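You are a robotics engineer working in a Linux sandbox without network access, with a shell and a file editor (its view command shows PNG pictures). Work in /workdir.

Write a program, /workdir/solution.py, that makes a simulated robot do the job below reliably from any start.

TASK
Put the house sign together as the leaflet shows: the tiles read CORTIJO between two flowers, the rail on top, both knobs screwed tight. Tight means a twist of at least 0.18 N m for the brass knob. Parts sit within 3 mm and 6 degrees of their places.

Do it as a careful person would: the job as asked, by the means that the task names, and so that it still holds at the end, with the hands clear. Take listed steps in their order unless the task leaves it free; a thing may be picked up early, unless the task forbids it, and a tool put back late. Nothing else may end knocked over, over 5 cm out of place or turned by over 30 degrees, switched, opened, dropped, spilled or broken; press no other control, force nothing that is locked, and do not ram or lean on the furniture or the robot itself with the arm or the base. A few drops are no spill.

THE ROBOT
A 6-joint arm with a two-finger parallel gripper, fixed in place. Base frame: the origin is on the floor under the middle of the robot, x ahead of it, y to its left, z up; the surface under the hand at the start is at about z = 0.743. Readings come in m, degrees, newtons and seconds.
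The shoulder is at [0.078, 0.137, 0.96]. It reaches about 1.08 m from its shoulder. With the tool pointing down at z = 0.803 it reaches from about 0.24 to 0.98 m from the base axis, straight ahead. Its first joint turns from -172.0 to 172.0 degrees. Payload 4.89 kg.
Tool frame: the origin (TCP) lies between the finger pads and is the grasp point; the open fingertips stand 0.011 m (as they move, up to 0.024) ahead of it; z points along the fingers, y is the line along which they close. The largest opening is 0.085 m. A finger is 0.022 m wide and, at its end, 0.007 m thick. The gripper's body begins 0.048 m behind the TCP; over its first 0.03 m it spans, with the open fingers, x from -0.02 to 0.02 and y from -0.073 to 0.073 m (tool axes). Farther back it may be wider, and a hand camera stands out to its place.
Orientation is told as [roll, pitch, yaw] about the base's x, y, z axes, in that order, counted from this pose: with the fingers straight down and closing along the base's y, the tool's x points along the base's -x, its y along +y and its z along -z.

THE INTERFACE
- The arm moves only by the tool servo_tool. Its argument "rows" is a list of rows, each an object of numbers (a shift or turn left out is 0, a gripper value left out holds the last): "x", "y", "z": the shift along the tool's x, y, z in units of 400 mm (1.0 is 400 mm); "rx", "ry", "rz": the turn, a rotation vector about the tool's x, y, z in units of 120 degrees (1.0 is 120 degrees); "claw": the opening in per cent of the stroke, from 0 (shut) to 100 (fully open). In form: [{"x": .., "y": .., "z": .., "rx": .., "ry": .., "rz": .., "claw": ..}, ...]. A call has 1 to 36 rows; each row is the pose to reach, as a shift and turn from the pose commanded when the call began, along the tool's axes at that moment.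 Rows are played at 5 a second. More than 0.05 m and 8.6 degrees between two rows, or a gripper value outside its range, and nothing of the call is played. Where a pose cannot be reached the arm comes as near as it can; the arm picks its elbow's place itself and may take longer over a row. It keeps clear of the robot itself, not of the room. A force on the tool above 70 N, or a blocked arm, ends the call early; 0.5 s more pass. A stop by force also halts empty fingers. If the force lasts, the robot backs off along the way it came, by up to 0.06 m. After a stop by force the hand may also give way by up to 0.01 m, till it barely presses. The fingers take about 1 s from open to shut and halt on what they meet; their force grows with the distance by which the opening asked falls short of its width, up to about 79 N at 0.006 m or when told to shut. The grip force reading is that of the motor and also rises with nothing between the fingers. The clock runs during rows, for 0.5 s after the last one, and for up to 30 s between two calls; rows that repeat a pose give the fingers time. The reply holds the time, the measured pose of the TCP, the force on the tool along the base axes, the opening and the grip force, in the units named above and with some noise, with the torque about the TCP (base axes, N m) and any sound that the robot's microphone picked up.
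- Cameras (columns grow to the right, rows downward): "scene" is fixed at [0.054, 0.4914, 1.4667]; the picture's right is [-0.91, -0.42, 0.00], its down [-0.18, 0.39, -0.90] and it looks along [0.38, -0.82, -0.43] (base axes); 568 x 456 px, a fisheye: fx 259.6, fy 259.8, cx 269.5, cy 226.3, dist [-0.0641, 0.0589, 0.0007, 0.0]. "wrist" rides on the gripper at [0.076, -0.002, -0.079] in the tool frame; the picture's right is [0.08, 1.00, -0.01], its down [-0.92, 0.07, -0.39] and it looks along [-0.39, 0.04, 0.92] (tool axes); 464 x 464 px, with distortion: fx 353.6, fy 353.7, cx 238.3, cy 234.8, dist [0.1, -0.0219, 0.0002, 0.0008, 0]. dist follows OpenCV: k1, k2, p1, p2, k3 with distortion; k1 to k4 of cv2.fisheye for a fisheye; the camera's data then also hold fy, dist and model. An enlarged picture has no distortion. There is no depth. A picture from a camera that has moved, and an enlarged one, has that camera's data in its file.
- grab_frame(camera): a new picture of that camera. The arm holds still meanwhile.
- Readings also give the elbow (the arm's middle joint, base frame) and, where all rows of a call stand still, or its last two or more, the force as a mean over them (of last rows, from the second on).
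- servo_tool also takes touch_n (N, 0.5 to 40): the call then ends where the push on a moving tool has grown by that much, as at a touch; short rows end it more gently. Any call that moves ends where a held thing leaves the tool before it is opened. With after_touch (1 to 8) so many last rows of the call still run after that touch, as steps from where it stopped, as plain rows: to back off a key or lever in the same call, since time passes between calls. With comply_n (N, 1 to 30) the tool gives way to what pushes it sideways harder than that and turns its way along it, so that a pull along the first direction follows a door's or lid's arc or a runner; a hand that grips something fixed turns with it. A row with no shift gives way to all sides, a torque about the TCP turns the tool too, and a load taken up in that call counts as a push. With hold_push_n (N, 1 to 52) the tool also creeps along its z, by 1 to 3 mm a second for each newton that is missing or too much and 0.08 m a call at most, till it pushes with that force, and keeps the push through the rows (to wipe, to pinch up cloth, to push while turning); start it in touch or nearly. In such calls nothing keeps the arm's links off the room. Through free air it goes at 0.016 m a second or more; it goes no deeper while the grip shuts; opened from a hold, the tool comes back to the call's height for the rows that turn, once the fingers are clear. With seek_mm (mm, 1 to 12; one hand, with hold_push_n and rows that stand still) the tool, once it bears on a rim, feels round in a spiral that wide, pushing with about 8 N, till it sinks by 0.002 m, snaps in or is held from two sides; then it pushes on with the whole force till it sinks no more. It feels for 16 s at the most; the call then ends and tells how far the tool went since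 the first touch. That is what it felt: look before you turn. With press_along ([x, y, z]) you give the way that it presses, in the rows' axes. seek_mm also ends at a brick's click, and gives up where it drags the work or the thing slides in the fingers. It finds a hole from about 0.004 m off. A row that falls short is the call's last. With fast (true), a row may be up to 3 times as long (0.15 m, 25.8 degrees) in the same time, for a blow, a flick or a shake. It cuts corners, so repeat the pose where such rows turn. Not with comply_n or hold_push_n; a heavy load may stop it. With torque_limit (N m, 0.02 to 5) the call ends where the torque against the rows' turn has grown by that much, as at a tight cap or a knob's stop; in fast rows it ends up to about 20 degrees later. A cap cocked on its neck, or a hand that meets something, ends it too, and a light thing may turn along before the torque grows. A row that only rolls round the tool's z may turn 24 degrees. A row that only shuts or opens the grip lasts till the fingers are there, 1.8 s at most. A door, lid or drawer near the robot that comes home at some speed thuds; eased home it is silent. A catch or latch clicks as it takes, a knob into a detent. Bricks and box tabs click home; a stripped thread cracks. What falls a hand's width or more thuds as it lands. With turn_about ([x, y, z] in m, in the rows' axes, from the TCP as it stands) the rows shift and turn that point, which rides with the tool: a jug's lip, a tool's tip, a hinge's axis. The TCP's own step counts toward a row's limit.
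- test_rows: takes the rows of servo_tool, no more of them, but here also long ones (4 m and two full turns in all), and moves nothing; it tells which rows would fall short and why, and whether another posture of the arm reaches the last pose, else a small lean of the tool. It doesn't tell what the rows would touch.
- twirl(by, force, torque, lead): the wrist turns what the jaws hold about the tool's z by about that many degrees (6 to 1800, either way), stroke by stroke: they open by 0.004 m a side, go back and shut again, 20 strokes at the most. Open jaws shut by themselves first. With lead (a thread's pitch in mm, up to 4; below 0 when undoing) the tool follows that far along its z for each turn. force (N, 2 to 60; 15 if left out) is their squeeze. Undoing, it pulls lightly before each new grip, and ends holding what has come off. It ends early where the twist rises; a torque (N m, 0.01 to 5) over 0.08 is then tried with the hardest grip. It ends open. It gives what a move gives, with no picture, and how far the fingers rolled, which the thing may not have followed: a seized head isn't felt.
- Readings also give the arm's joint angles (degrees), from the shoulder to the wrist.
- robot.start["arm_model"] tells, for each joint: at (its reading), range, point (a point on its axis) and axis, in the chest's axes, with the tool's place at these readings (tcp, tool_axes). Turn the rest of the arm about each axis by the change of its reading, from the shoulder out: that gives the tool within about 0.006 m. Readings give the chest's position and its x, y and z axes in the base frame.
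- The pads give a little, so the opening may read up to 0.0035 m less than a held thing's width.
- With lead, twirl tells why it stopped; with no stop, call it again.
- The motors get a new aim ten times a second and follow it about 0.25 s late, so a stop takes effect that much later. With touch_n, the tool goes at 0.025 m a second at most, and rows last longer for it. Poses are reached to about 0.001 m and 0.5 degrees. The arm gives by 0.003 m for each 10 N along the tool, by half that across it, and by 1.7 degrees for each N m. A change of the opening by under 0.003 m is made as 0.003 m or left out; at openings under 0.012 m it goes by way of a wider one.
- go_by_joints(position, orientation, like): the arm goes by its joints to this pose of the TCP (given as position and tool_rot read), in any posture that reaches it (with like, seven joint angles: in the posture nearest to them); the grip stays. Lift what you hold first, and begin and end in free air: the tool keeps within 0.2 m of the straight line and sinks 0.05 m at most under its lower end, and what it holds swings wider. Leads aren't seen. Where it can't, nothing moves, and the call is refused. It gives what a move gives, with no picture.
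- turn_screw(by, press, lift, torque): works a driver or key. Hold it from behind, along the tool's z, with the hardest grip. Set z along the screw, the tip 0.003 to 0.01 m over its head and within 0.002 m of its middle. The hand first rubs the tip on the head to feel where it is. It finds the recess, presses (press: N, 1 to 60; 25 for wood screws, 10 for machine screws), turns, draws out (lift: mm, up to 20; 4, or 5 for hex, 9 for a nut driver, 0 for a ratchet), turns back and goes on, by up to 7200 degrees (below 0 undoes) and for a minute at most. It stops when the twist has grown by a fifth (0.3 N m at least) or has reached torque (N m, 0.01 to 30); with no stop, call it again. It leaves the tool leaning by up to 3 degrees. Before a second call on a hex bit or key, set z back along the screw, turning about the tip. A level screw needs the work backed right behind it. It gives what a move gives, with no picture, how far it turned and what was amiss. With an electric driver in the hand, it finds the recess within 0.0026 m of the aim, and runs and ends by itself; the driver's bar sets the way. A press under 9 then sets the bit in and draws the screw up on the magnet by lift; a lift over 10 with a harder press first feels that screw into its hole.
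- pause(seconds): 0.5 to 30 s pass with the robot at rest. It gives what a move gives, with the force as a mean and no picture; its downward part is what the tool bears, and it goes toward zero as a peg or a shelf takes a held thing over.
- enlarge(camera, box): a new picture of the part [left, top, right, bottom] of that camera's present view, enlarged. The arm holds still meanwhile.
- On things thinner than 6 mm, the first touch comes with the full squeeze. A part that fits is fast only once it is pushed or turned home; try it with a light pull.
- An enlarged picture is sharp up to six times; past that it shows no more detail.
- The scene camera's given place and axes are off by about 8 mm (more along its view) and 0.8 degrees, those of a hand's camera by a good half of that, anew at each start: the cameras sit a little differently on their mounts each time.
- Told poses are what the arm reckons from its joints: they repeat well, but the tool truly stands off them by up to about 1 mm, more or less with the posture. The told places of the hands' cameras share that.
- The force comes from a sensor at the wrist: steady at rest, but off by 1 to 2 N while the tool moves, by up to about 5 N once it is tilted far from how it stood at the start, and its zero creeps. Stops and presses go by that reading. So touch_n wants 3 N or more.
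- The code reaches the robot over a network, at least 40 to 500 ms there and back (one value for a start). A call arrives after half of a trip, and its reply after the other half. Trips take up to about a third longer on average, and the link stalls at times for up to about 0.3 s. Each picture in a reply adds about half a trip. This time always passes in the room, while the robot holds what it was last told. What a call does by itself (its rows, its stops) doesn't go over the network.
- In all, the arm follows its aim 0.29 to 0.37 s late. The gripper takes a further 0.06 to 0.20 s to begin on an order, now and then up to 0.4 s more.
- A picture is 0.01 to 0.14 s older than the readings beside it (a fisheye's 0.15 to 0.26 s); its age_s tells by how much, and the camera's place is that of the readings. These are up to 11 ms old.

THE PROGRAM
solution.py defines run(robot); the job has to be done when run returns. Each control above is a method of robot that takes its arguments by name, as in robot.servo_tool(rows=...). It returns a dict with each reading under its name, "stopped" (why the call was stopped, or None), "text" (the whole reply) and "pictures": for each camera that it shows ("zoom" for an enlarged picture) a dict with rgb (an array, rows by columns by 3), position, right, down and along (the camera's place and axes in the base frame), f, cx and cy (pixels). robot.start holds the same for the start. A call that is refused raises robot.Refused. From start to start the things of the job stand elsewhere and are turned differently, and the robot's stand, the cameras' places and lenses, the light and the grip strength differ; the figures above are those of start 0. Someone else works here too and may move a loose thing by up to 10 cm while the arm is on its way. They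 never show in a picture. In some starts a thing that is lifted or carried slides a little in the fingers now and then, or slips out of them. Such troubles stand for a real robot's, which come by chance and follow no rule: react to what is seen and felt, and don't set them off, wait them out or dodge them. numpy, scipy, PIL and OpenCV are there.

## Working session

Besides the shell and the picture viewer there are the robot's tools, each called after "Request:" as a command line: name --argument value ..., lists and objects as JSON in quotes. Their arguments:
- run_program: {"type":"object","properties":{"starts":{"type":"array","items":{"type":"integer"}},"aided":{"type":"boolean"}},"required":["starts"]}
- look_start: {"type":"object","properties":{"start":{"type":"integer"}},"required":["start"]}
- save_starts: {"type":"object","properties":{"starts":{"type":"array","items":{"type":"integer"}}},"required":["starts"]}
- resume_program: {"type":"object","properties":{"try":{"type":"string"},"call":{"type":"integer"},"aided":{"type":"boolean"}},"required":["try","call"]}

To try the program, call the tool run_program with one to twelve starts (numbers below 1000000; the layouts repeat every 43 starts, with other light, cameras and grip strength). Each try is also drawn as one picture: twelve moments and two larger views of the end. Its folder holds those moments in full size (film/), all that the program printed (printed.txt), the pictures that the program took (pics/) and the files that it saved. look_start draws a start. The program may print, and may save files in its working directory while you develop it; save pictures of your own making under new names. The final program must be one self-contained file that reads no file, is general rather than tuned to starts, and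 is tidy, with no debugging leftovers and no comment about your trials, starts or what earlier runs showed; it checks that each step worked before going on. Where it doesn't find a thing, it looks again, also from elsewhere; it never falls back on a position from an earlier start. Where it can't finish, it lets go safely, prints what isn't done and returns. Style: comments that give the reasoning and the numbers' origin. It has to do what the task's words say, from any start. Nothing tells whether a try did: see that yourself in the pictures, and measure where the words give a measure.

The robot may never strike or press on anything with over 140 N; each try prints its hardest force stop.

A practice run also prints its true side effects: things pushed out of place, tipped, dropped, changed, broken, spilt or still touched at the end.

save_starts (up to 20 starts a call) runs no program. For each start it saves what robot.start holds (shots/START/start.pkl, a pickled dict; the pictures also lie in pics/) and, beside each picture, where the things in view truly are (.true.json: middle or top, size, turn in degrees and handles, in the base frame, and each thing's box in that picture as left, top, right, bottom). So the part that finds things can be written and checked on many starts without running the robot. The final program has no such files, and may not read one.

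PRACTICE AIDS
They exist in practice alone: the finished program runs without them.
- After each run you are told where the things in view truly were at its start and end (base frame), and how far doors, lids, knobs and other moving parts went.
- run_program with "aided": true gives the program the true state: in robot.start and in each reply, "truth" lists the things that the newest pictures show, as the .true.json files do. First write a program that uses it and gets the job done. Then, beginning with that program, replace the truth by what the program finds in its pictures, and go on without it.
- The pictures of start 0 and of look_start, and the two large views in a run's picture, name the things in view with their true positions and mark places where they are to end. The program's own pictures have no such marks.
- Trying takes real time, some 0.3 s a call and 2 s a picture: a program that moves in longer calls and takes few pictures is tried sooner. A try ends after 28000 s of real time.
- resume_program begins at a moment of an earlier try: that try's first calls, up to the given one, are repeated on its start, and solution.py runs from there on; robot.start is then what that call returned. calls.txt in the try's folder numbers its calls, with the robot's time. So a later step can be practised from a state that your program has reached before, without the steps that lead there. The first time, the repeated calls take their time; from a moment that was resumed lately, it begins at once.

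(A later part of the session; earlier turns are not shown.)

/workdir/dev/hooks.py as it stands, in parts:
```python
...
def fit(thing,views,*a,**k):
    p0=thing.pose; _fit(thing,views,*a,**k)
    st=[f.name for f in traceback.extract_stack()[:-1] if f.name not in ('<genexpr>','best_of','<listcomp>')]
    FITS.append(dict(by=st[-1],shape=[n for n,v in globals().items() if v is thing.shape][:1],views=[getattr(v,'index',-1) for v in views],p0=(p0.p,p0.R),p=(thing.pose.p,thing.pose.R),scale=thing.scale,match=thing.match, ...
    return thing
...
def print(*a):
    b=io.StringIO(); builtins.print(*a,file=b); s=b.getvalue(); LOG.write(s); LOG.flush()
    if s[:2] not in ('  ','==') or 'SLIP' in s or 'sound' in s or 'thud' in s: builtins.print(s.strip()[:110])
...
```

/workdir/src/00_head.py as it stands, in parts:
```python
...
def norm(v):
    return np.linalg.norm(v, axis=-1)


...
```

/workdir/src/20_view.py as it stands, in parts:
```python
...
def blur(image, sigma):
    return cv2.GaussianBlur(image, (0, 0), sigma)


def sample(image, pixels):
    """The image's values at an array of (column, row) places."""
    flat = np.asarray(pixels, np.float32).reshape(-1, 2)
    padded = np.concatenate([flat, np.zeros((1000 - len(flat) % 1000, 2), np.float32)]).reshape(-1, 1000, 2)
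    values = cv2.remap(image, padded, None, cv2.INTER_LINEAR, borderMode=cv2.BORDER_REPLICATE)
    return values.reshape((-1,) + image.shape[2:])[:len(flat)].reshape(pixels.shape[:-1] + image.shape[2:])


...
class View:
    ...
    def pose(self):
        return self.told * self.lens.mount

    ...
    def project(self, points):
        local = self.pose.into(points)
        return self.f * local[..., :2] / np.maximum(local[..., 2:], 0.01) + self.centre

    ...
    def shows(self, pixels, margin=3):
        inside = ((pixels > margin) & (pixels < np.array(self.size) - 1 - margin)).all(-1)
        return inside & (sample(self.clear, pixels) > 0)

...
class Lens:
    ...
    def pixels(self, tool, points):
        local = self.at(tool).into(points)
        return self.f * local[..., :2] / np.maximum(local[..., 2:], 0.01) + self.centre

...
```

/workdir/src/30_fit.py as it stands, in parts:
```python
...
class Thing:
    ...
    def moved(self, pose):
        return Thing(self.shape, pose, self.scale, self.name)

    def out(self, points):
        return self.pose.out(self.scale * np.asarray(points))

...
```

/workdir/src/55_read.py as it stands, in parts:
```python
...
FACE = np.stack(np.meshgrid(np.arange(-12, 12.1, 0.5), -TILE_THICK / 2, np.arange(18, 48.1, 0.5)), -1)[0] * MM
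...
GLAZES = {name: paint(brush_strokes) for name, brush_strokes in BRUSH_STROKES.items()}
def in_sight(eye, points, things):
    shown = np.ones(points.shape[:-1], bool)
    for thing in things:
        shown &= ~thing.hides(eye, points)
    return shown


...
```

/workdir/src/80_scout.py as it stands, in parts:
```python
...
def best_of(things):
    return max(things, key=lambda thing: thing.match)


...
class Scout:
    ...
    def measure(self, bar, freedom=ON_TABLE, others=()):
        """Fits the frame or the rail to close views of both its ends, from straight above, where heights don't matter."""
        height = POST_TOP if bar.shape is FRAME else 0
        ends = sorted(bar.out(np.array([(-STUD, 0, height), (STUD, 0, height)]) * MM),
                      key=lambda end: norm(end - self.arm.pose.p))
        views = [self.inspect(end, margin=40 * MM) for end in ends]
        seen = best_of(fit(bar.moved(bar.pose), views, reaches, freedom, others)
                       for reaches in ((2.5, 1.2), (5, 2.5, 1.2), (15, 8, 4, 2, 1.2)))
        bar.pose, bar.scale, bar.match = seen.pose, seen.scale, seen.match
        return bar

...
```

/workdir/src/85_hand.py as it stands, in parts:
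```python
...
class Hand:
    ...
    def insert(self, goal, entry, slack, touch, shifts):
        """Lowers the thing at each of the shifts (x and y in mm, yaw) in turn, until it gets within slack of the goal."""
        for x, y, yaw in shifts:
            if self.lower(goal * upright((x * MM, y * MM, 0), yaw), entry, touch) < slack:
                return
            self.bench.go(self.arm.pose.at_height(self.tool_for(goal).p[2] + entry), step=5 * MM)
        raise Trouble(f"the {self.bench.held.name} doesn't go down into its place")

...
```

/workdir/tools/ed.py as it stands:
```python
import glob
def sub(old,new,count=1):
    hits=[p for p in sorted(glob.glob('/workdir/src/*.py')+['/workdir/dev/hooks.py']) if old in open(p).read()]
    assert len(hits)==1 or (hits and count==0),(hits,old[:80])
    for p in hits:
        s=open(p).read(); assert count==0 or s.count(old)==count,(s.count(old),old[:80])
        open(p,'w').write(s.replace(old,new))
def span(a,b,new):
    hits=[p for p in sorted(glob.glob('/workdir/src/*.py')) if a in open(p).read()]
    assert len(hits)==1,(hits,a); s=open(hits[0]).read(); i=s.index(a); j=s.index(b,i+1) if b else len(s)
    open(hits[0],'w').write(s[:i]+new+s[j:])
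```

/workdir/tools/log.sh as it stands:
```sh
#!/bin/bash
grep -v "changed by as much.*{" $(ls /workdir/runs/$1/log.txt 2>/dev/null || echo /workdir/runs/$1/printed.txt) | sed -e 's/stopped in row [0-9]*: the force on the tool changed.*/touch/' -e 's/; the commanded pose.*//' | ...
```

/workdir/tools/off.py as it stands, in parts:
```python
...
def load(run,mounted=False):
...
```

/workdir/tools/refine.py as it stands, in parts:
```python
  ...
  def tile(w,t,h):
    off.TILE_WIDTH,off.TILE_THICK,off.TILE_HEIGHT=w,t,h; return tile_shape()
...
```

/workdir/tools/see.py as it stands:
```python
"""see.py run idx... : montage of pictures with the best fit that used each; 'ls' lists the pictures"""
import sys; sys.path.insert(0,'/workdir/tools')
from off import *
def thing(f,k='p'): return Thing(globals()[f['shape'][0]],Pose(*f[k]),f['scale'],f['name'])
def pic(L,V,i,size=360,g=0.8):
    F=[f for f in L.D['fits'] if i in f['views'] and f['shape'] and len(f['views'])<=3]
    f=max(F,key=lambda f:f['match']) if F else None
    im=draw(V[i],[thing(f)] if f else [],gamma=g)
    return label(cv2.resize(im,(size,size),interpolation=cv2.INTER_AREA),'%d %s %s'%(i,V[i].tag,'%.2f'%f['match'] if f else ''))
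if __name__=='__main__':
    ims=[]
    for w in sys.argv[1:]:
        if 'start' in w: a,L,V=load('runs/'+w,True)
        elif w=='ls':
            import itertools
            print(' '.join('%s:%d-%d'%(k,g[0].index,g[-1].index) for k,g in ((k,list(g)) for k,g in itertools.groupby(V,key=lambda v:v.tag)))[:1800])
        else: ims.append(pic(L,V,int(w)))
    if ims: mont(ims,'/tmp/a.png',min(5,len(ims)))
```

Request:
run_program --starts '[3,5,7,8,11,12,14,15,17,18,19,20]' --aided true

```text
start 3: the program ran to its end; ended at 809 s after 388 calls; force stops 0; side effects: none; picture: runs/019_start3/film.png
truly, at the start (base frame, m): iron sign frame middle [0.806, 0.316, 0.794], turned -98.0 degrees; letter c tile middle [0.588, 0.623, 0.785], turned 93.0 degrees; letter o tile middle [0.606, 0.443, 0.785], turned 96.0 degrees; letter t tile middle [0.593, 0.578, 0.785], turned -84.0 degrees; letter i tile middle [0.601, 0.488, 0.785], turned 96.0 degrees; flower tile middle [0.597, 0.533, 0.785], turned 96.0 degrees; top rail middle [0.696, 0.639, 0.754], turned -75.0 degrees; brass knob middle [0.823, 0.07, 0.765], turned -78.0 degrees
truly, at the end (base frame, m): iron sign frame middle [0.799, 0.318, 0.794], turned -96.0 degrees; flower tile middle [0.784, 0.181, 0.791], turned -96.0 degrees; letter c tile middle [0.811, 0.42, 0.791], turned -97.0 degrees; letter o tile middle [0.807, 0.387, 0.791], turned -96.0 degrees; letter r tile middle [0.803, 0.351, 0.791], turned -96.0 degrees; letter t tile middle [0.799, 0.318, 0.791], turned -96.0 degrees; letter i tile middle [0.796, 0.283, 0.791], turned -96.0 degrees; letter j tile middle [0.792, 0.249, 0.791], turned -96.0 degrees; letter o tile middle [0.788, 0.215, 0.791], turned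 -96.0 degrees; flower tile middle [0.815, 0.454, 0.791], turned -96.0 degrees; top rail middle [0.696, 0.639, 0.754], turned -75.0 degrees; brass knob middle [0.71, 0.087, 0.76], turned 118.0 degrees; brass knob middle [0.823, 0.07, 0.765], turned -78.0 degrees; short tile holder middle [0.567, 0.073, 0.755], turned -46.0 degrees
Trouble with bringing the frame within reach: the frame isn't where it was.
Trouble with the rail: the frame isn't where it was.
Trouble with the rail: the frame isn't where it was.
Trouble with the rail: the frame isn't where it was.
Trouble with the rail: the frame isn't where it was.
Trouble with the rail: the frame isn't where it was.
Not done: the rail, starting the left knob, tightening the left knob, starting the right knob, tightening the 
real 552 pics 144 calls 244

start 5: the program ran to its end; ended at 859 s after 379 calls; force stops 0; side effects: none; picture: runs/019_start5/film.png
truly, at the start (base frame, m): iron sign frame middle [0.861, 0.217, 0.777], turned -77.0 degrees; flower tile middle [0.595, 0.096, 0.769], turned 88.0 degrees; letter c tile middle [0.616, 0.518, 0.769], turned 86.0 degrees; letter o tile middle [0.607, 0.393, 0.769], turned 86.0 degrees; letter r tile middle [0.592, 0.007, 0.769], turned 84.0 degrees; letter t tile middle [0.613, 0.476, 0.769], turned -94.0 degrees; letter i tile middle [0.61, 0.435, 0.769], turned 83.0 degrees; letter j tile middle [0.593, 0.051, 0.769], turned -92.0 degrees; letter o tile middle [0.597, 0.14, 0.769], turned -93.0 degrees; flower tile middle [0.604, 0.352, 0.769], turned -94.0 degrees; top rail middle [0.802, 0.525, 0.741], turned -108.0 degrees; brass knob middle [0.711, 0.154, 0.75], turned -74.0 degrees; short tile holder middle [0.594, 0.074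, 0.743], turned -92.0 degrees; long tile holder middle [0.61, 0.435, 0.742], turned -94.0 degrees
truly, at the end (base frame, m): iron sign frame middle [0.862, 0.216, 0.777], turned -77.0 degrees; flower tile middle [0.89, 0.093, 0.774], turned -77.0 degrees; letter c tile middle [0.84, 0.309, 0.774], turned -77.0 degrees; letter o tile middle [0.847, 0.278, 0.774], turned -77.0 degrees; letter r tile middle [0.854, 0.246, 0.774], turned -77.0 degrees; letter t tile middle [0.862, 0.216, 0.774], turned -77.0 degrees; letter i tile middle [0.869, 0.185, 0.774], turned -77.0 degrees; letter j tile middle [0.876, 0.154, 0.774], turned -77.0 degrees; letter o tile middle [0.883, 0.123, 0.774], turned -77.0 degrees; flower tile middle [0.833, 0.34, 0.774], turned -77.0 degrees; top rail middle [0.802, 0.525, 0.741], turned -108.0 degrees; brass knob middle [0.711, 0.154, 0.75], turned -74.0 degrees; short tile holder middle [0.594, 0.074, 0.743], turned -92.0 degrees; long tile holder middle [0.61, 0.435, 0.742], turned -94.0 degrees
truly, parts that move: kitchen light switch turns from -10 (shut) to 10 (open) degrees: 10 at the start, 10 to 10 on the way, 10 at the end
Trouble with the rail: the frame isn't where it was.
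Trouble with the rail: the frame isn't where it was.
Trouble with the rail: the frame isn't where it was.
Trouble with the rail: the frame isn't where it was.
Trouble with the rail: the frame isn't where it was.
Not done: the rail, starting the left knob, tightening the left knob, starting the right knob, tightening the 
real 567 pics 143 calls 236

start 7: the program ran to its end; ended at 835 s after 379 calls; force stops 0; side effects: none; picture: runs/019_start7/film.png
truly, at the start (base frame, m): iron sign frame middle [0.915, -0.008, 0.788], turned -92.0 degrees; flower tile middle [0.682, 0.157, 0.779], turned -93.0 degrees; letter c tile middle [0.587, -0.09, 0.778], turned -123.0 degrees; letter o tile middle [0.636, -0.015, 0.778], turned -123.0 degrees; letter r tile middle [0.688, 0.304, 0.779], turned -92.0 degrees; letter t tile middle [0.68, 0.111, 0.779], turned 88.0 degrees; letter i tile middle [0.612, -0.052, 0.778], turned 54.0 degrees; letter j tile middle [0.562, -0.128, 0.778], turned 57.0 degrees; letter o tile middle [0.684, 0.202, 0.779], turned 88.0 degrees; flower tile middle [0.686, 0.248, 0.779], turned -92.0 degrees; top rail middle [0.821, 0.396, 0.748], turned -76.0 degrees; brass knob middle [0.682, -0.102, 0.754], turned -71.0 degrees; brass knob middle [0.822, -0.329, 0.759], turned -105.0 degrees; short tile holder middle [0.599, -0.071, 0.749], turned -123.0 degrees
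truly, at the end (base frame, m): iron sign frame middle [0.915, -0.008, 0.788], turned -92.0 degrees; flower tile middle [0.92, 0.131, 0.785], turned -92.0 degrees; letter c tile middle [0.919, 0.096, 0.785], turned -92.0 degrees; letter o tile middle [0.912, -0.112, 0.785], turned -92.0 degrees; letter r tile middle [0.916, 0.027, 0.785], turned -92.0 degrees; letter t tile middle [0.915, -0.007, 0.785], turned -92.0 degrees; letter i tile middle [0.914, -0.042, 0.785], turned -92.0 degrees; letter j tile middle [0.913, -0.077, 0.785], turned -92.0 degrees; letter o tile middle [0.917, 0.062, 0.785], turned -92.0 degrees; flower tile middle [0.91, -0.146, 0.785], turned -92.0 degrees; top rail middle [0.821, 0.396, 0.748], turned -76.0 degrees; brass knob middle [0.682, -0.102, 0.754], turned -71.0 degrees; brass knob middle [0.822, -0.329, 0.759], turned -105.0 degrees; short tile holder middle [0.599, -0.071, 0.749], turned -124.0 degrees; long tile holder middle [0.684, 0.202, 0.75], turned -93.0 degrees
Trouble with the rail: the frame isn't where it was.
Trouble with the rail: the frame isn't where it was.
Trouble with the rail: the frame isn't where it was.
Trouble with the rail: the frame isn't where it was.
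Trouble with the rail: the frame isn't where it was.
Not done: the rail, starting the left knob, tightening the left knob, starting the right knob, tightening the 
real 554 pics 141 calls 238

start 8: the program ran to its end; ended at 1078 s after 442 calls; force stops 0; side effects: none; picture: runs/019_start8/film.png
truly, at the start (base frame, m): iron sign frame middle [0.571, 0.272, 0.784], turned -11.0 degrees; flower tile middle [0.625, 0.082, 0.776], turned 120.0 degrees; letter c tile middle [0.583, 0.155, 0.776], turned 123.0 degrees; letter o tile middle [0.647, 0.046, 0.776], turned -60.0 degrees; letter r tile middle [0.709, 0.408, 0.775], turned 112.0 degrees; letter t tile middle [0.647, 0.563, 0.775], turned 112.0 degrees; letter i tile middle [0.648, 0.504, 0.775], turned -73.0 degrees; letter j tile middle [0.678, 0.485, 0.775], turned -68.0 degrees; letter o tile middle [0.604, 0.119, 0.776], turned -60.0 degrees; flower tile middle [0.694, 0.447, 0.775], turned 112.0 degrees; top rail middle [0.797, 0.512, 0.747], turned -82.0 degrees; brass knob middle [0.782, 0.017, 0.757], turned -134.0 degrees; brass knob middle [0.822, -0.061, 0.753], turned -176.0 degrees; short tile holder middle [0.615, 0.101, 0.75], turned -60.0 degrees; pantry light switch middle [0.352, -0.291, 1.182], turned to 10.0 degrees (shut -10.0, open 10.0)
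truly, at the end (base frame, m): iron sign frame middle [0.571, 0.272, 0.784], turned -11.0 degrees; letter c tile middle [0.583, 0.155, 0.776], turned 123.0 degrees; letter r tile middle [0.709, 0.408, 0.775], turned 112.0 degrees; letter t tile middle [0.647, 0.563, 0.775], turned 112.0 degrees; letter i tile middle [0.648, 0.504, 0.775], turned -73.0 degrees; letter j tile middle [0.678, 0.485, 0.775], turned -68.0 degrees; letter o tile middle [0.604, 0.119, 0.776], turned -60.0 degrees; flower tile middle [0.694, 0.447, 0.775], turned 112.0 degrees; top rail middle [0.797, 0.512, 0.747], turned -82.0 degrees; brass knob middle [0.782, 0.017, 0.757], turned -134.0 degrees; brass knob middle [0.822, -0.061, 0.753], turned -176.0 degrees; short tile holder middle [0.615, 0.101, 0.75], turned -60.0 degrees; long tile holder middle [0.678, 0.485, 0.749], turned -68.0 degrees
truly, parts that move: pantry light switch turns from -10 (shut) to 10 (open) degrees: 10 at the start, 10 to 10 on the way, 10 at the end
Trouble with finding the parts: not found: J.
Trouble with finding the parts: the frame isn't where it was.
Trouble with finding the parts: not found: J.
Trouble with finding the parts: the frame isn't where it was.
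Trouble with finding the parts: not found: J.
Not done: finding the parts, bringing the frame within reach, tile 1 (flower), tile 2 (C), tile 3 (O), tile 4 
real 679 pics 214 calls 228

start 11: the program ran to its end; ended at 696 s after 362 calls; force stops 0; side effects: none; picture: runs/019_start11/film.png
truly, at the start (base frame, m): iron sign frame middle [0.641, 0.396, 0.783], turned -1.0 degrees; flower tile middle [0.548, 0.523, 0.774], turned 72.0 degrees; letter c tile middle [0.562, 0.653, 0.774], turned -104.0 degrees; letter o tile middle [0.559, 0.565, 0.774], turned 75.0 degrees; letter r tile middle [0.662, 0.16, 0.774], turned 108.0 degrees; letter t tile middle [0.654, 0.114, 0.774], turned -79.0 degrees; letter i tile middle [0.592, 0.69, 0.774], turned 73.0 degrees; letter j tile middle [0.691, 0.073, 0.774], turned -72.0 degrees; letter o tile middle [0.57, 0.606, 0.774], turned 77.0 degrees; flower tile middle [0.648, 0.203, 0.774], turned 111.0 degrees; top rail middle [0.746, 0.725, 0.745], turned -90.0 degrees; brass knob middle [0.817, 0.266, 0.755], turned -85.0 degrees; brass knob middle [0.775, 0.135, 0.755], turned -104.0 degrees; short tile holder middle [0.669, 0.138, 0.747], turned -72.0 degrees
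truly, at the end (base frame, m): iron sign frame middle [0.641, 0.396, 0.783], turned -1.0 degrees; flower tile middle [0.509, 0.399, 0.78], turned -1.0 degrees; letter c tile middle [0.543, 0.399, 0.78], turned -1.0 degrees; letter o tile middle [0.576, 0.398, 0.78], turned -1.0 degrees; letter r tile middle [0.608, 0.397, 0.78], turned -1.0 degrees; letter t tile middle [0.642, 0.396, 0.78], turned -1.0 degrees; letter i tile middle [0.674, 0.396, 0.78], turned -1.0 degrees; letter j tile middle [0.708, 0.395, 0.78], turned -1.0 degrees; letter o tile middle [0.741, 0.394, 0.78], turned -1.0 degrees; flower tile middle [0.773, 0.393, 0.78], turned -1.0 degrees; top rail middle [0.746, 0.725, 0.745], turned -90.0 degrees; brass knob middle [0.817, 0.266, 0.755], turned -85.0 degrees; brass knob middle [0.775, 0.135, 0.755], turned -104.0 degrees; short tile holder middle [0.67, 0.138, 0.747], turned -72.0 degrees; long tile holder middle [0.57, 0.606, 0.746], turned -105.0 degrees
truly, parts that move: pantry light switch turns from -10 (shut) to 10 (open) degrees: 10 at the start, 10 to 10 on the way, 10 at the end
Trouble with the rail: the frame isn't where it was.
Trouble with the rail: the frame isn't where it was.
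Trouble with the rail: the frame isn't where it was.
Trouble with the rail: the frame isn't where it was.
Trouble with the rail: the frame isn't where it was.
Not done: the rail, starting the left knob, tightening the left knob, starting the right knob, tightening the 
real 508 pics 130 calls 232

start 12: the program ran to its end; ended at 739 s after 366 calls; force stops 0; side effects: none; picture: runs/019_start12/film.png
truly, at the start (base frame, m): iron sign frame middle [0.584, 0.339, 0.783], turned 178.0 degrees; flower tile middle [0.606, 0.042, 0.774], turned 68.0 degrees; letter c tile middle [0.552, 0.568, 0.774], turned 76.0 degrees; letter o tile middle [0.531, 0.484, 0.774], turned 76.0 degrees; letter r tile middle [0.55, 0.655, 0.774], turned 71.0 degrees; letter t tile middle [0.629, 0.178, 0.774], turned 71.0 degrees; letter i tile middle [0.603, 0.1, 0.774], turned 74.0 degrees; letter j tile middle [0.616, 0.139, 0.774], turned -108.0 degrees; letter o tile middle [0.563, 0.61, 0.774], turned 76.0 degrees; flower tile middle [0.542, 0.526, 0.774], turned 73.0 degrees; top rail middle [0.719, 0.571, 0.745], turned -100.0 degrees; brass knob middle [0.83, 0.179, 0.751], turned 52.0 degrees; brass knob middle [0.779, 0.06, 0.755], turned -64.0 degrees; short tile holder middle [0.609, 0.119, 0.747], turned -108.0 degrees; long tile holder middle [0.552, 0.568, 0.747], turned -104.0 degrees
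truly, at the end (base frame, m): iron sign frame middle [0.585, 0.339, 0.783], turned 178.0 degrees; flower tile middle [0.453, 0.345, 0.78], turned 178.0 degrees; letter c tile middle [0.684, 0.335, 0.78], turned 177.0 degrees; letter o tile middle [0.65, 0.337, 0.78], turned 177.0 degrees; letter r tile middle [0.618, 0.338, 0.78], turned 177.0 degrees; letter t tile middle [0.585, 0.34, 0.78], turned 177.0 degrees; letter i tile middle [0.551, 0.341, 0.78], turned 178.0 degrees; letter j tile middle [0.518, 0.343, 0.78], turned 177.0 degrees; letter o tile middle [0.486, 0.344, 0.78], turned 178.0 degrees; flower tile middle [0.717, 0.334, 0.78], turned 178.0 degrees; top rail middle [0.719, 0.571, 0.745], turned -100.0 degrees; brass knob middle [0.83, 0.179, 0.751], turned 52.0 degrees; brass knob middle [0.779, 0.06, 0.755], turned -64.0 degrees; short tile holder middle [0.61, 0.119, 0.747], turned -108.0 degrees; long tile holder middle [0.552, 0.568, 0.747], turned -104.0 degrees
Trouble with the rail: the frame isn't where it was.
Trouble with the rail: the frame isn't where it was.
Trouble with the rail: the frame isn't where it was.
Trouble with the rail: the frame isn't where it was.
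Trouble with the rail: the frame isn't where it was.
Not done: the rail, starting the left knob, tightening the left knob, starting the right knob, tightening the 
real 527 pics 140 calls 226

start 14: the program ran to its end; ended at 924 s after 407 calls; force stops 0; side effects: none; picture: runs/019_start14/film.png
truly, at the start (base frame, m): iron sign frame middle [0.799, 0.447, 0.797], turned -80.0 degrees; flower tile middle [0.513, 0.599, 0.788], turned -98.0 degrees; letter c tile middle [0.484, 0.411, 0.788], turned 81.0 degrees; letter o tile middle [0.624, 0.262, 0.787], turned -116.0 degrees; letter r tile middle [0.605, 0.221, 0.787], turned 65.0 degrees; letter t tile middle [0.643, 0.303, 0.787], turned 64.0 degrees; letter i tile middle [0.586, 0.18, 0.787], turned 65.0 degrees; letter j tile middle [0.506, 0.552, 0.788], turned 82.0 degrees; letter o tile middle [0.491, 0.458, 0.788], turned -99.0 degrees; flower tile middle [0.498, 0.505, 0.788], turned -99.0 degrees; top rail middle [0.678, 0.625, 0.756], turned -81.0 degrees; brass knob middle [0.835, 0.15, 0.767], turned -93.0 degrees; brass knob middle [0.757, 0.063, 0.767], turned -86.0 degrees; long tile holder middle [0.498, 0.505, 0.758], turned -99.0 degrees; short tile holder middle [0.615, 0.241, 0.757], turned -115.0 degrees
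truly, at the end (base frame, m): iron sign frame middle [0.783, 0.398, 0.797], turned -78.0 degrees; flower tile middle [0.754, 0.541, 0.794], turned -78.0 degrees; letter c tile middle [0.761, 0.505, 0.794], turned -79.0 degrees; letter o tile middle [0.769, 0.469, 0.794], turned -78.0 degrees; letter r tile middle [0.776, 0.434, 0.794], turned -78.0 degrees; letter t tile middle [0.783, 0.399, 0.794], turned -79.0 degrees; letter i tile middle [0.79, 0.363, 0.794], turned -78.0 degrees; letter j tile middle [0.798, 0.328, 0.794], turned -78.0 degrees; letter o tile middle [0.806, 0.292, 0.794], turned -78.0 degrees; flower tile middle [0.813, 0.256, 0.794], turned -78.0 degrees; top rail middle [0.678, 0.625, 0.756], turned -81.0 degrees; brass knob middle [0.835, 0.15, 0.767], turned -93.0 degrees; brass knob middle [0.757, 0.063, 0.767], turned -86.0 degrees; short tile holder middle [0.614, 0.242, 0.757], turned -115.0 degrees; long tile holder middle [0.498, 0.505, 0.758], turned -99.0 degrees
truly, parts that move: kitchen light switch turns from -10 (shut) to 10 (open) degrees: 10 at the start, 10 to 10 on the way, 10 at the end; pantry light switch turns from -10 (shut) to 10 (open) degrees: 10 at the start, 10 to 10 on the way, 10 at the end
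Trouble with bringing the frame within reach: the frame isn't where it was.
Trouble with the rail: the frame isn't where it was.
Trouble with the rail: the frame isn't where it was.
Trouble with the rail: the frame isn't where it was.
Trouble with the rail: the frame isn't where it was.
Trouble with the rail: the frame isn't where it was.
Not done: the rail, starting the left knob, tightening the left knob, starting the right knob, tightening the 
real 596 pics 154 calls 253

start 15: the program ran to its end; ended at 860 s after 330 calls; force stops 0; side effects: none; picture: runs/019_start15/film.png
truly, at the start (base frame, m): iron sign frame middle [0.813, 0.212, 0.789], turned 111.0 degrees; flower tile middle [0.576, 0.159, 0.78], turned 104.0 degrees; letter c tile middle [0.588, 0.2, 0.78], turned 106.0 degrees; letter o tile middle [0.597, 0.447, 0.78], turned 90.0 degrees; letter r tile middle [0.613, 0.113, 0.78], turned -74.0 degrees; letter t tile middle [0.624, 0.574, 0.78], turned 88.0 degrees; letter i tile middle [0.625, 0.069, 0.78], turned 102.0 degrees; letter j tile middle [0.623, 0.529, 0.78], turned -92.0 degrees; letter o tile middle [0.599, 0.494, 0.78], turned 97.0 degrees; flower tile middle [0.619, 0.395, 0.78], turned -92.0 degrees; top rail middle [0.75, 0.66, 0.75], turned -65.0 degrees; brass knob middle [0.691, 0.132, 0.76], turned -79.0 degrees; brass knob middle [0.72, 0.012, 0.756], turned 91.0 degrees; short tile holder middle [0.606, 0.135, 0.752], turned -74.0 degrees; long tile holder middle [0.622, 0.484, 0.751], turned -92.0 degrees
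truly, at the end (base frame, m): iron sign frame middle [0.813, 0.212, 0.789], turned 111.0 degrees; flower tile middle [0.862, 0.084, 0.786], turned 111.0 degrees; letter c tile middle [0.85, 0.116, 0.786], turned 111.0 degrees; letter o tile middle [0.838, 0.148, 0.786], turned 111.0 degrees; letter r tile middle [0.826, 0.18, 0.786], turned 111.0 degrees; letter t tile middle [0.813, 0.212, 0.786], turned 111.0 degrees; letter i tile middle [0.801, 0.244, 0.786], turned 111.0 degrees; letter j tile middle [0.789, 0.276, 0.786], turned 111.0 degrees; letter o tile middle [0.776, 0.309, 0.786], turned 111.0 degrees; flower tile middle [0.764, 0.34, 0.786], turned 111.0 degrees; top rail middle [0.75, 0.66, 0.75], turned -65.0 degrees; brass knob middle [0.691, 0.132, 0.76], turned -79.0 degrees; brass knob middle [0.72, 0.012, 0.756], turned 91.0 degrees; short tile holder middle [0.606, 0.135, 0.752], turned -75.0 degrees
Trouble with the rail: the frame isn't where it was.
Trouble with the rail: the frame isn't where it was.
Trouble with the rail: the frame isn't where it was.
Trouble with the rail: the frame isn't where it was.
Trouble with the rail: the frame isn't where it was.
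Not done: the rail, starting the left knob, tightening the left knob, starting the right knob, tightening the 
real 552 pics 118 calls 212

start 17: the program ran to its end; ended at 952 s after 419 calls; force stops 0; side effects: none; picture: runs/019_start17/film.png
truly, at the start (base frame, m): iron sign frame middle [0.911, -0.107, 0.786], turned 68.0 degrees; flower tile middle [0.494, -0.415, 0.777], turned -138.0 degrees; letter c tile middle [0.535, -0.404, 0.777], turned -138.0 degrees; letter o tile middle [0.678, 0.007, 0.777], turned 79.0 degrees; letter r tile middle [0.567, -0.377, 0.777], turned -139.0 degrees; letter t tile middle [0.67, -0.037, 0.777], turned 79.0 degrees; letter i tile middle [0.598, -0.35, 0.777], turned -139.0 degrees; letter j tile middle [0.627, -0.152, 0.777], turned 78.0 degrees; letter o tile middle [0.662, -0.08, 0.777], turned 79.0 degrees; flower tile middle [0.654, -0.123, 0.777], turned 78.0 degrees; top rail middle [0.823, 0.027, 0.748], turned -96.0 degrees; brass knob middle [0.758, -0.335, 0.758], turned -93.0 degrees; brass knob middle [0.79, -0.466, 0.754], turned -86.0 degrees; long tile holder middle [0.662, -0.08, 0.749], turned -101.0 degrees
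truly, at the end (base frame, m): iron sign frame middle [0.904, -0.104, 0.786], turned 72.0 degrees; flower tile middle [0.946, 0.023, 0.783], turned 72.0 degrees; letter c tile middle [0.873, -0.2, 0.783], turned 72.0 degrees; letter o tile middle [0.935, -0.008, 0.783], turned 72.0 degrees; letter r tile middle [0.894, -0.136, 0.783], turned 72.0 degrees; letter t tile middle [0.904, -0.105, 0.783], turned 72.0 degrees; letter i tile middle [0.914, -0.073, 0.783], turned 72.0 degrees; letter j tile middle [0.925, -0.04, 0.783], turned 72.0 degrees; letter o tile middle [0.883, -0.168, 0.783], turned 72.0 degrees; flower tile middle [0.863, -0.232, 0.783], turned 72.0 degrees; top rail middle [0.823, 0.027, 0.748], turned -96.0 degrees; brass knob middle [0.758, -0.335, 0.758], turned -93.0 degrees; brass knob middle [0.79, -0.466, 0.754], turned -86.0 degrees; long tile holder middle [0.662, -0.08, 0.749], turned -101.0 degrees; short tile holder middle [0.552, -0.391, 0.749], turned -139.0 degrees
Trouble with bringing the frame within reach: the frame isn't where it was.
Trouble with the rail: the frame isn't where it was.
Trouble with the rail: the frame isn't where it was.
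Trouble with the rail: the frame isn't where it was.
Trouble with the rail: the frame isn't where it was.
Trouble with the rail: the frame isn't where it was.
Not done: the rail, starting the left knob, tightening the left knob, starting the right knob, tightening the 
real 590 pics 151 calls 268

start 18: the program ran to its end; ended at 746 s after 379 calls; force stops 0; side effects: none; picture: runs/019_start18/film.png
truly, at the start (base frame, m): iron sign frame middle [0.696, 0.334, 0.778], turned -14.0 degrees; flower tile middle [0.677, 0.679, 0.769], turned -95.0 degrees; letter c tile middle [0.657, 0.493, 0.769], turned 84.0 degrees; letter o tile middle [0.667, 0.586, 0.769], turned -96.0 degrees; letter r tile middle [0.621, 0.228, 0.769], turned 67.0 degrees; letter t tile middle [0.567, 0.104, 0.769], turned -114.0 degrees; letter i tile middle [0.603, 0.187, 0.769], turned 67.0 degrees; letter j tile middle [0.672, 0.632, 0.769], turned 85.0 degrees; letter o tile middle [0.662, 0.539, 0.769], turned 84.0 degrees; flower tile middle [0.585, 0.146, 0.769], turned -114.0 degrees; top rail middle [0.885, 0.615, 0.737], turned -119.0 degrees; brass knob middle [0.85, 0.076, 0.748], turned -68.0 degrees; brass knob middle [0.879, 0.044, 0.748], turned -60.0 degrees
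truly, at the end (base frame, m): iron sign frame middle [0.696, 0.334, 0.778], turned -14.0 degrees; flower tile middle [0.835, 0.3, 0.775], turned -14.0 degrees; letter c tile middle [0.591, 0.359, 0.775], turned -14.0 degrees; letter o tile middle [0.8, 0.308, 0.775], turned -14.0 degrees; letter r tile middle [0.661, 0.343, 0.775], turned -14.0 degrees; letter t tile middle [0.696, 0.334, 0.775], turned -14.0 degrees; letter i tile middle [0.73, 0.325, 0.775], turned -14.0 degrees; letter j tile middle [0.765, 0.317, 0.775], turned -14.0 degrees; letter o tile middle [0.626, 0.35, 0.775], turned -14.0 degrees; flower tile middle [0.557, 0.368, 0.775], turned -14.0 degrees; top rail middle [0.885, 0.615, 0.737], turned -119.0 degrees; brass knob middle [0.85, 0.076, 0.748], turned -68.0 degrees; brass knob middle [0.879, 0.044, 0.748], turned -60.0 degrees; short tile holder middle [0.593, 0.166, 0.739], turned -114.0 degrees
Trouble with the rail: the frame isn't where it was.
Trouble with the rail: the frame isn't where it was.
Trouble with the rail: the frame isn't where it was.
Trouble with the rail: the frame isn't where it was.
Trouble with the rail: the frame isn't where it was.
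Not done: the rail, starting the left knob, tightening the left knob, starting the right knob, tightening the 
real 537 pics 143 calls 236

start 19: the program ran to its end; ended at 792 s after 377 calls; force stops 0; side effects: none; picture: runs/019_start19/film.png
truly, at the start (base frame, m): iron sign frame middle [0.804, 0.369, 0.78], turned -81.0 degrees; flower tile middle [0.578, 0.346, 0.77], turned 74.0 degrees; letter c tile middle [0.565, 0.304, 0.77], turned 73.0 degrees; letter o tile middle [0.541, 0.222, 0.77], turned -107.0 degrees; letter r tile middle [0.553, 0.263, 0.77], turned 75.0 degrees; letter t tile middle [0.504, 0.565, 0.77], turned -79.0 degrees; letter i tile middle [0.485, 0.659, 0.77], turned -78.0 degrees; letter j tile middle [0.513, 0.519, 0.77], turned 102.0 degrees; letter o tile middle [0.452, 0.701, 0.77], turned 110.0 degrees; flower tile middle [0.494, 0.612, 0.77], turned -79.0 degrees; top rail middle [0.628, 0.708, 0.739], turned -77.0 degrees; brass knob middle [0.668, 0.262, 0.749], turned -117.0 degrees; brass knob middle [0.819, 0.083, 0.745], turned -113.0 degrees; long tile holder middle [0.494, 0.612, 0.74], turned -79.0 degrees; short tile holder middle [0.559, 0.284, 0.739], turned -106.0 degrees
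truly, at the end (base frame, m): iron sign frame middle [0.804, 0.369, 0.78], turned -81.0 degrees; flower tile middle [0.781, 0.512, 0.777], turned -81.0 degrees; letter c tile middle [0.786, 0.476, 0.777], turned -81.0 degrees; letter o tile middle [0.792, 0.44, 0.777], turned -80.0 degrees; letter r tile middle [0.799, 0.405, 0.777], turned -81.0 degrees; letter t tile middle [0.805, 0.368, 0.777], turned -81.0 degrees; letter i tile middle [0.81, 0.332, 0.777], turned -81.0 degrees; letter j tile middle [0.816, 0.298, 0.777], turned -81.0 degrees; letter o tile middle [0.822, 0.262, 0.777], turned -81.0 degrees; flower tile middle [0.828, 0.226, 0.777], turned -81.0 degrees; top rail middle [0.628, 0.708, 0.739], turned -77.0 degrees; brass knob middle [0.668, 0.262, 0.749], turned -117.0 degrees; brass knob middle [0.819, 0.083, 0.745], turned -113.0 degrees; short tile holder middle [0.559, 0.284, 0.739], turned -106.0 degrees
truly, parts that move: kitchen light switch turns from -10 (shut) to 10 (open) degrees: 10 at the start, 10 to 10 on the way, 10 at the end; pantry light switch turns from -10 (shut) to 10 (open) degrees: 10 at the start, 10 to 10 on the way, 10 at the end
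Trouble with the rail: the frame isn't where it was.
Trouble with the rail: the frame isn't where it was.
Trouble with the rail: the frame isn't where it was.
Trouble with the rail: the frame isn't where it was.
Trouble with the rail: the frame isn't where it was.
Not done: the rail, starting the left knob, tightening the left knob, starting the right knob, tightening the 
real 542 pics 143 calls 234

start 20: the program ran to its end; ended at 774 s after 362 calls; force stops 0; side effects: none; picture: runs/019_start20/film.png
truly, at the start (base frame, m): iron sign frame middle [0.83, 0.306, 0.775], turned -89.0 degrees; flower tile middle [0.681, 0.149, 0.767], turned -53.0 degrees; letter c tile middle [0.573, 0.491, 0.766], turned -39.0 degrees; letter o tile middle [0.541, 0.52, 0.766], turned -42.0 degrees; letter r tile middle [0.67, 0.403, 0.766], turned 137.0 degrees; letter t tile middle [0.631, 0.214, 0.767], turned 128.0 degrees; letter i tile middle [0.605, 0.461, 0.766], turned -43.0 degrees; letter j tile middle [0.656, 0.181, 0.767], turned 127.0 degrees; letter o tile middle [0.638, 0.432, 0.766], turned 138.0 degrees; flower tile middle [0.588, 0.236, 0.767], turned 124.0 degrees; top rail middle [0.78, 0.708, 0.737], turned -76.0 degrees; brass knob middle [0.867, 0.096, 0.747], turned -80.0 degrees; brass knob middle [0.65, 0.07, 0.747], turned -43.0 degrees; short tile holder middle [0.644, 0.198, 0.739], turned -53.0 degrees; kitchen light switch middle [0.557, -0.282, 1.171], turned to 10.0 degrees (shut -10.0, open 10.0); pantry light switch middle [0.427, -0.296, 1.171], turned to 10.0 degrees (shut -10.0, open 10.0)
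truly, at the end (base frame, m): iron sign frame middle [0.83, 0.306, 0.775], turned -89.0 degrees; flower tile middle [0.833, 0.173, 0.772], turned -89.0 degrees; letter c tile middle [0.828, 0.406, 0.772], turned -89.0 degrees; letter o tile middle [0.832, 0.206, 0.772], turned -88.0 degrees; letter r tile middle [0.829, 0.34, 0.772], turned -89.0 degrees; letter t tile middle [0.83, 0.306, 0.772], turned -89.0 degrees; letter i tile middle [0.831, 0.273, 0.772], turned -89.0 degrees; letter j tile middle [0.832, 0.24, 0.772], turned -89.0 degrees; letter o tile middle [0.828, 0.373, 0.772], turned -89.0 degrees; flower tile middle [0.827, 0.439, 0.772], turned -89.0 degrees; top rail middle [0.78, 0.708, 0.737], turned -76.0 degrees; brass knob middle [0.867, 0.096, 0.747], turned -80.0 degrees; brass knob middle [0.65, 0.07, 0.747], turned -43.0 degrees; short tile holder middle [0.644, 0.198, 0.739], turned -53.0 degrees; long tile holder middle [0.605, 0.461, 0.739], turned -42.0 degrees
truly, parts that move: kitchen light switch turns from -10 (shut) to 10 (open) degrees: 10 at the start, 10 to 10 on the way, 10 at the end; pantry light switch turns from -10 (shut) to 10 (open) degrees: 10 at the start, 10 to 10 on the way, 10 at the end
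Trouble with the rail: the frame isn't where it was.
Trouble with the rail: the frame isn't where it was.
Trouble with the rail: the frame isn't where it was.
Trouble with the rail: the frame isn't where it was.
Trouble with the rail: the frame isn't where it was.
Not done: the rail, starting the left knob, tightening the left knob, starting the right knob, tightening the 
real 529 pics 137 calls 225
```

```bash
cd /workdir && python - <<'E'
import sys; sys.path.insert(0,'/workdir/tools')
from ed import *
sub('''        seen = best_of(fit(bar.moved(bar.pose), views, reaches, freedom, others)''','''        others = [other for other in others if other is not bar]
        seen = best_of(fit(bar.moved(bar.pose), views, reaches, freedom, others)''')
E
tools/log.sh 019_start8 130 | head -20; python tools/see.py 019_start8 ls 31 32 33 34 35 36 37 38 39 40 | cut -c1-400; grep -h "  hold" runs/019_*/log.txt | wc -l;  grep -h "  lower" runs/019_*/log.txt | wc -l
```

```text
== finding the parts call 1 pic 0 t 0.0 real 1
  bearing 27.0
  measure frame [0. 0. 0.] [0. 0. 0.] m 0.00
  frame ('frame [0.5714 0.2728 0.7417] yaw -10.7 up 1.00 m 0.00 | true iron sign frame [0.4 0.8] yaw -11.0 tilt 0 z 0.741', 0.949)
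  measure rail [-0.3  0.   0. ] [0.   0.   0.02] m 0.95
  enter 25 rail [0.7969 0.5122 0.7488] yaw 97.7 up 1.00 m 0.95 | true top rail [-0.1  0.2] yaw -82.0 tilt 0 z 0.741
  enter 27 knob [0.7823 0.0175 0.7417] yaw 0.0 up 1.00 m 0.90 | true brass knob [0.3 0.5] yaw -134.0 tilt 0 z 0.741
  enter 29 knob [ 0.834  -0.0704  0.7535] yaw 141.1 up 0.00 m 0.89 | true brass knob [ 3.1 -2.3] yaw -176.0 tilt 90 z 0.741
  enter 31 flower [0.6937 0.4469 0.747 ] yaw 111.9 up 1.00 m 0.92 | true flower tile [-0.3 -0.1] yaw 112.0 tilt 0 z 0.747
  enter 31 I [0.6478 0.5047 0.747 ] yaw -73.2 up 1.00 m 0.93 | true letter i tile [-0.2  0.7] yaw -73.0 tilt 0 z 0.747
  enter 32 O [0.6468 0.0459 0.7478] yaw -60.6 up 1.00 m 0.93 | true letter o tile [-0.2 -0.1] yaw -60.0 tilt 0 z 0.748
  enter 33 R [0.7092 0.4083 0.7471] yaw 112.7 up 1.00 m 0.92 | true letter r tile [0.2 0.3] yaw 112.0 tilt 0 z 0.747
  enter 34 flower [0.6257 0.0826 0.7477] yaw 119.9 up 1.00 m 0.91 | true flower tile [0.7 0.6] yaw 120.0 tilt 0 z 0.748
  enter 34 O [0.6044 0.1191 0.7478] yaw -60.5 up 1.00 m 0.94 | true letter o tile [0.4 0.1] yaw -60.0 tilt 0 z 0.748
  enter 34 C [0.5833 0.1558 0.7477] yaw 122.1 up 1.00 m 0.93 | true letter c tile [0.3 0.8] yaw 123.0 tilt 0 z 0.748
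  enter 34 T [0.647  0.563  0.7471] yaw 112.1 up 1.00 m 0.93 | true letter t tile [-0. -0.] yaw 112.0 tilt 0 z 0.747
Trouble with finding the parts: not found: J.
  measure frame [0. 0. 0.] [0. 0. 0.] m 0.00
Trouble with finding the parts: the frame isn't where it was.
  measure frame [0. 0. 0.] [0. 0. 0.] m 0.00
spot_frame:0-4 survey:5-18 measure:19-20 find_frame:21-22 measure:23-24 examine_knob:25-28 read:29-34 take_stock:35-39 read:40-44 take_stock:45-49 read:50-54 take_stock:55-59 read:60-62 take_stock:63-67 read:68-70 measure:71-72 take_stock:73-77 measure:78-79 find_frame:80-81 read:82-86 survey:87-100 read:101-105 take_stock:106-110 read:111-115 take_stock:116-120 read:121-125 take_stock:126-130 rea
99
114
```

View /tmp/a.png

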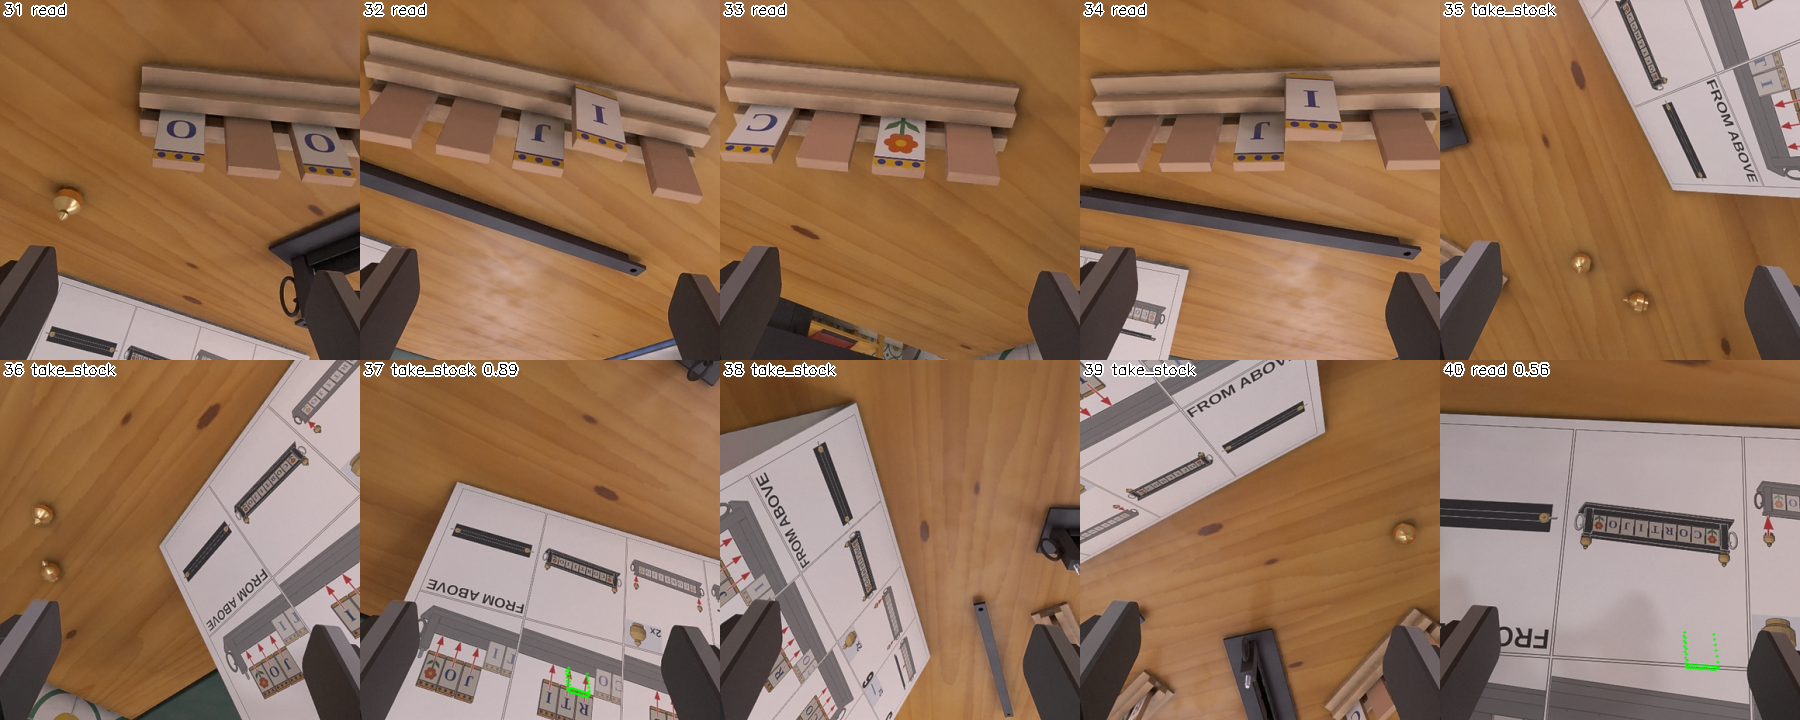

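```bash
cd /workdir && cat > /tmp/j.py <<'E'
import sys; sys.path.insert(0,'/workdir/tools')
from see import *
def ratings(tile,view,nb=()):
    points=tile.out(FACE); pixels=view.project(points)
    area = abs(np.linalg.det([pixels[-1, 0] - pixels[0, 0], pixels[0, -1] - pixels[0, 0]]))
    shown = (view.shows(pixels) & in_sight(view.pose.p, points, nb)).astype(np.uint8)
    green = blur(sample(view.rgb, pixels)[..., 1], 0.8)
    return area,shown.mean(),{name: round(float(np.nan_to_num(cv2.matchTemplate(glaze, green, cv2.TM_CCOEFF_NORMED, mask=shown)).max()),2) for name, glaze in GLAZES.items()},green
if __name__=='__main__':
  a,L,V=load('runs/019_start8',True); n=0
  for f in L.D['fits']:
    if f['shape']==['TILE'] and norm(f['p'][0][:2]-[0.678,0.485])<0.012 and n<8:
        n+=1; t=thing(f); print(f['by'],f['p'][0].round(4).tolist(),round(t.pose.yaw),round(f['match'],2),f['views'][-4:])
        if f['by']=='read' and t.pose.yaw<0:
            for i in (30,32,34): print('    ',i,ratings(t,V[i])[:3])
E
python /tmp/j.py
```

```text
guess_tiles [0.6781, 0.4855, 0.747] 113 0.91 [14, 15, 16, 18]
read [0.6781, 0.4856, 0.747] -67 0.92 [15, 18, 29, 30]
     30 (np.float64(1348.1264257823232), np.float64(1.0), {'C': -0.12, 'O': -0.1, 'R': -0.15, 'T': -0.13, 'I': -0.12, 'J': -0.12, 'flower': -0.23})
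     32 (np.float64(1712.7271250318047), np.float64(1.0), {'C': 0.26, 'O': 0.34, 'R': 0.57, 'T': 0.54, 'I': 0.66, 'J': 0.78, 'flower': 0.2})
     34 (np.float64(1720.1256507132257), np.float64(1.0), {'C': 0.27, 'O': 0.36, 'R': 0.58, 'T': 0.52, 'I': 0.63, 'J': 0.77, 'flower': 0.17})
read [0.6781, 0.4856, 0.747] 113 0.92 [15, 18, 29, 30]
read [0.6781, 0.4856, 0.747] -67 0.92 [18, 29, 30, 32]
     30 (np.float64(1348.2597302846182), np.float64(1.0), {'C': -0.12, 'O': -0.1, 'R': -0.15, 'T': -0.13, 'I': -0.11, 'J': -0.12, 'flower': -0.23})
     32 (np.float64(1712.9821255435666), np.float64(1.0), {'C': 0.26, 'O': 0.34, 'R': 0.57, 'T': 0.54, 'I': 0.66, 'J': 0.78, 'flower': 0.2})
     34 (np.float64(1720.4140297108165), np.float64(1.0), {'C': 0.27, 'O': 0.36, 'R': 0.58, 'T': 0.52, 'I': 0.63, 'J': 0.77, 'flower': 0.17})
read [0.6781, 0.4856, 0.747] 113 0.92 [18, 29, 30, 32]
read [0.6781, 0.4856, 0.747] -67 0.92 [18, 29, 30, 32]
     30 (np.float64(1347.9774654600137), np.float64(1.0), {'C': -0.12, 'O': -0.1, 'R': -0.15, 'T': -0.13, 'I': -0.11, 'J': -0.12, 'flower': -0.23})
     32 (np.float64(1712.9327569787472), np.float64(1.0), {'C': 0.26, 'O': 0.34, 'R': 0.57, 'T': 0.54, 'I': 0.66, 'J': 0.78, 'flower': 0.2})
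     34 (np.float64(1720.3097269438185), np.float64(1.0), {'C': 0.27, 'O': 0.36, 'R': 0.58, 'T': 0.52, 'I': 0.63, 'J': 0.77, 'flower': 0.17})
read [0.6781, 0.4856, 0.747] 113 0.92 [18, 29, 30, 32]
read [0.6781, 0.4856, 0.747] -67 0.92 [29, 30, 32, 34]
     30 (np.float64(1349.214791219691), np.float64(1.0), {'C': -0.12, 'O': -0.1, 'R': -0.15, 'T': -0.13, 'I': -0.11, 'J': -0.12, 'flower': -0.23})
     32 (np.float64(1712.234640913268), np.float64(1.0), {'C': 0.26, 'O': 0.34, 'R': 0.57, 'T': 0.54, 'I': 0.66, 'J': 0.78, 'flower': 0.2})
     34 (np.float64(1720.228340420637), np.float64(1.0), {'C': 0.27, 'O': 0.36, 'R': 0.58, 'T': 0.52, 'I': 0.63, 'J': 0.77, 'flower': 0.17})
```

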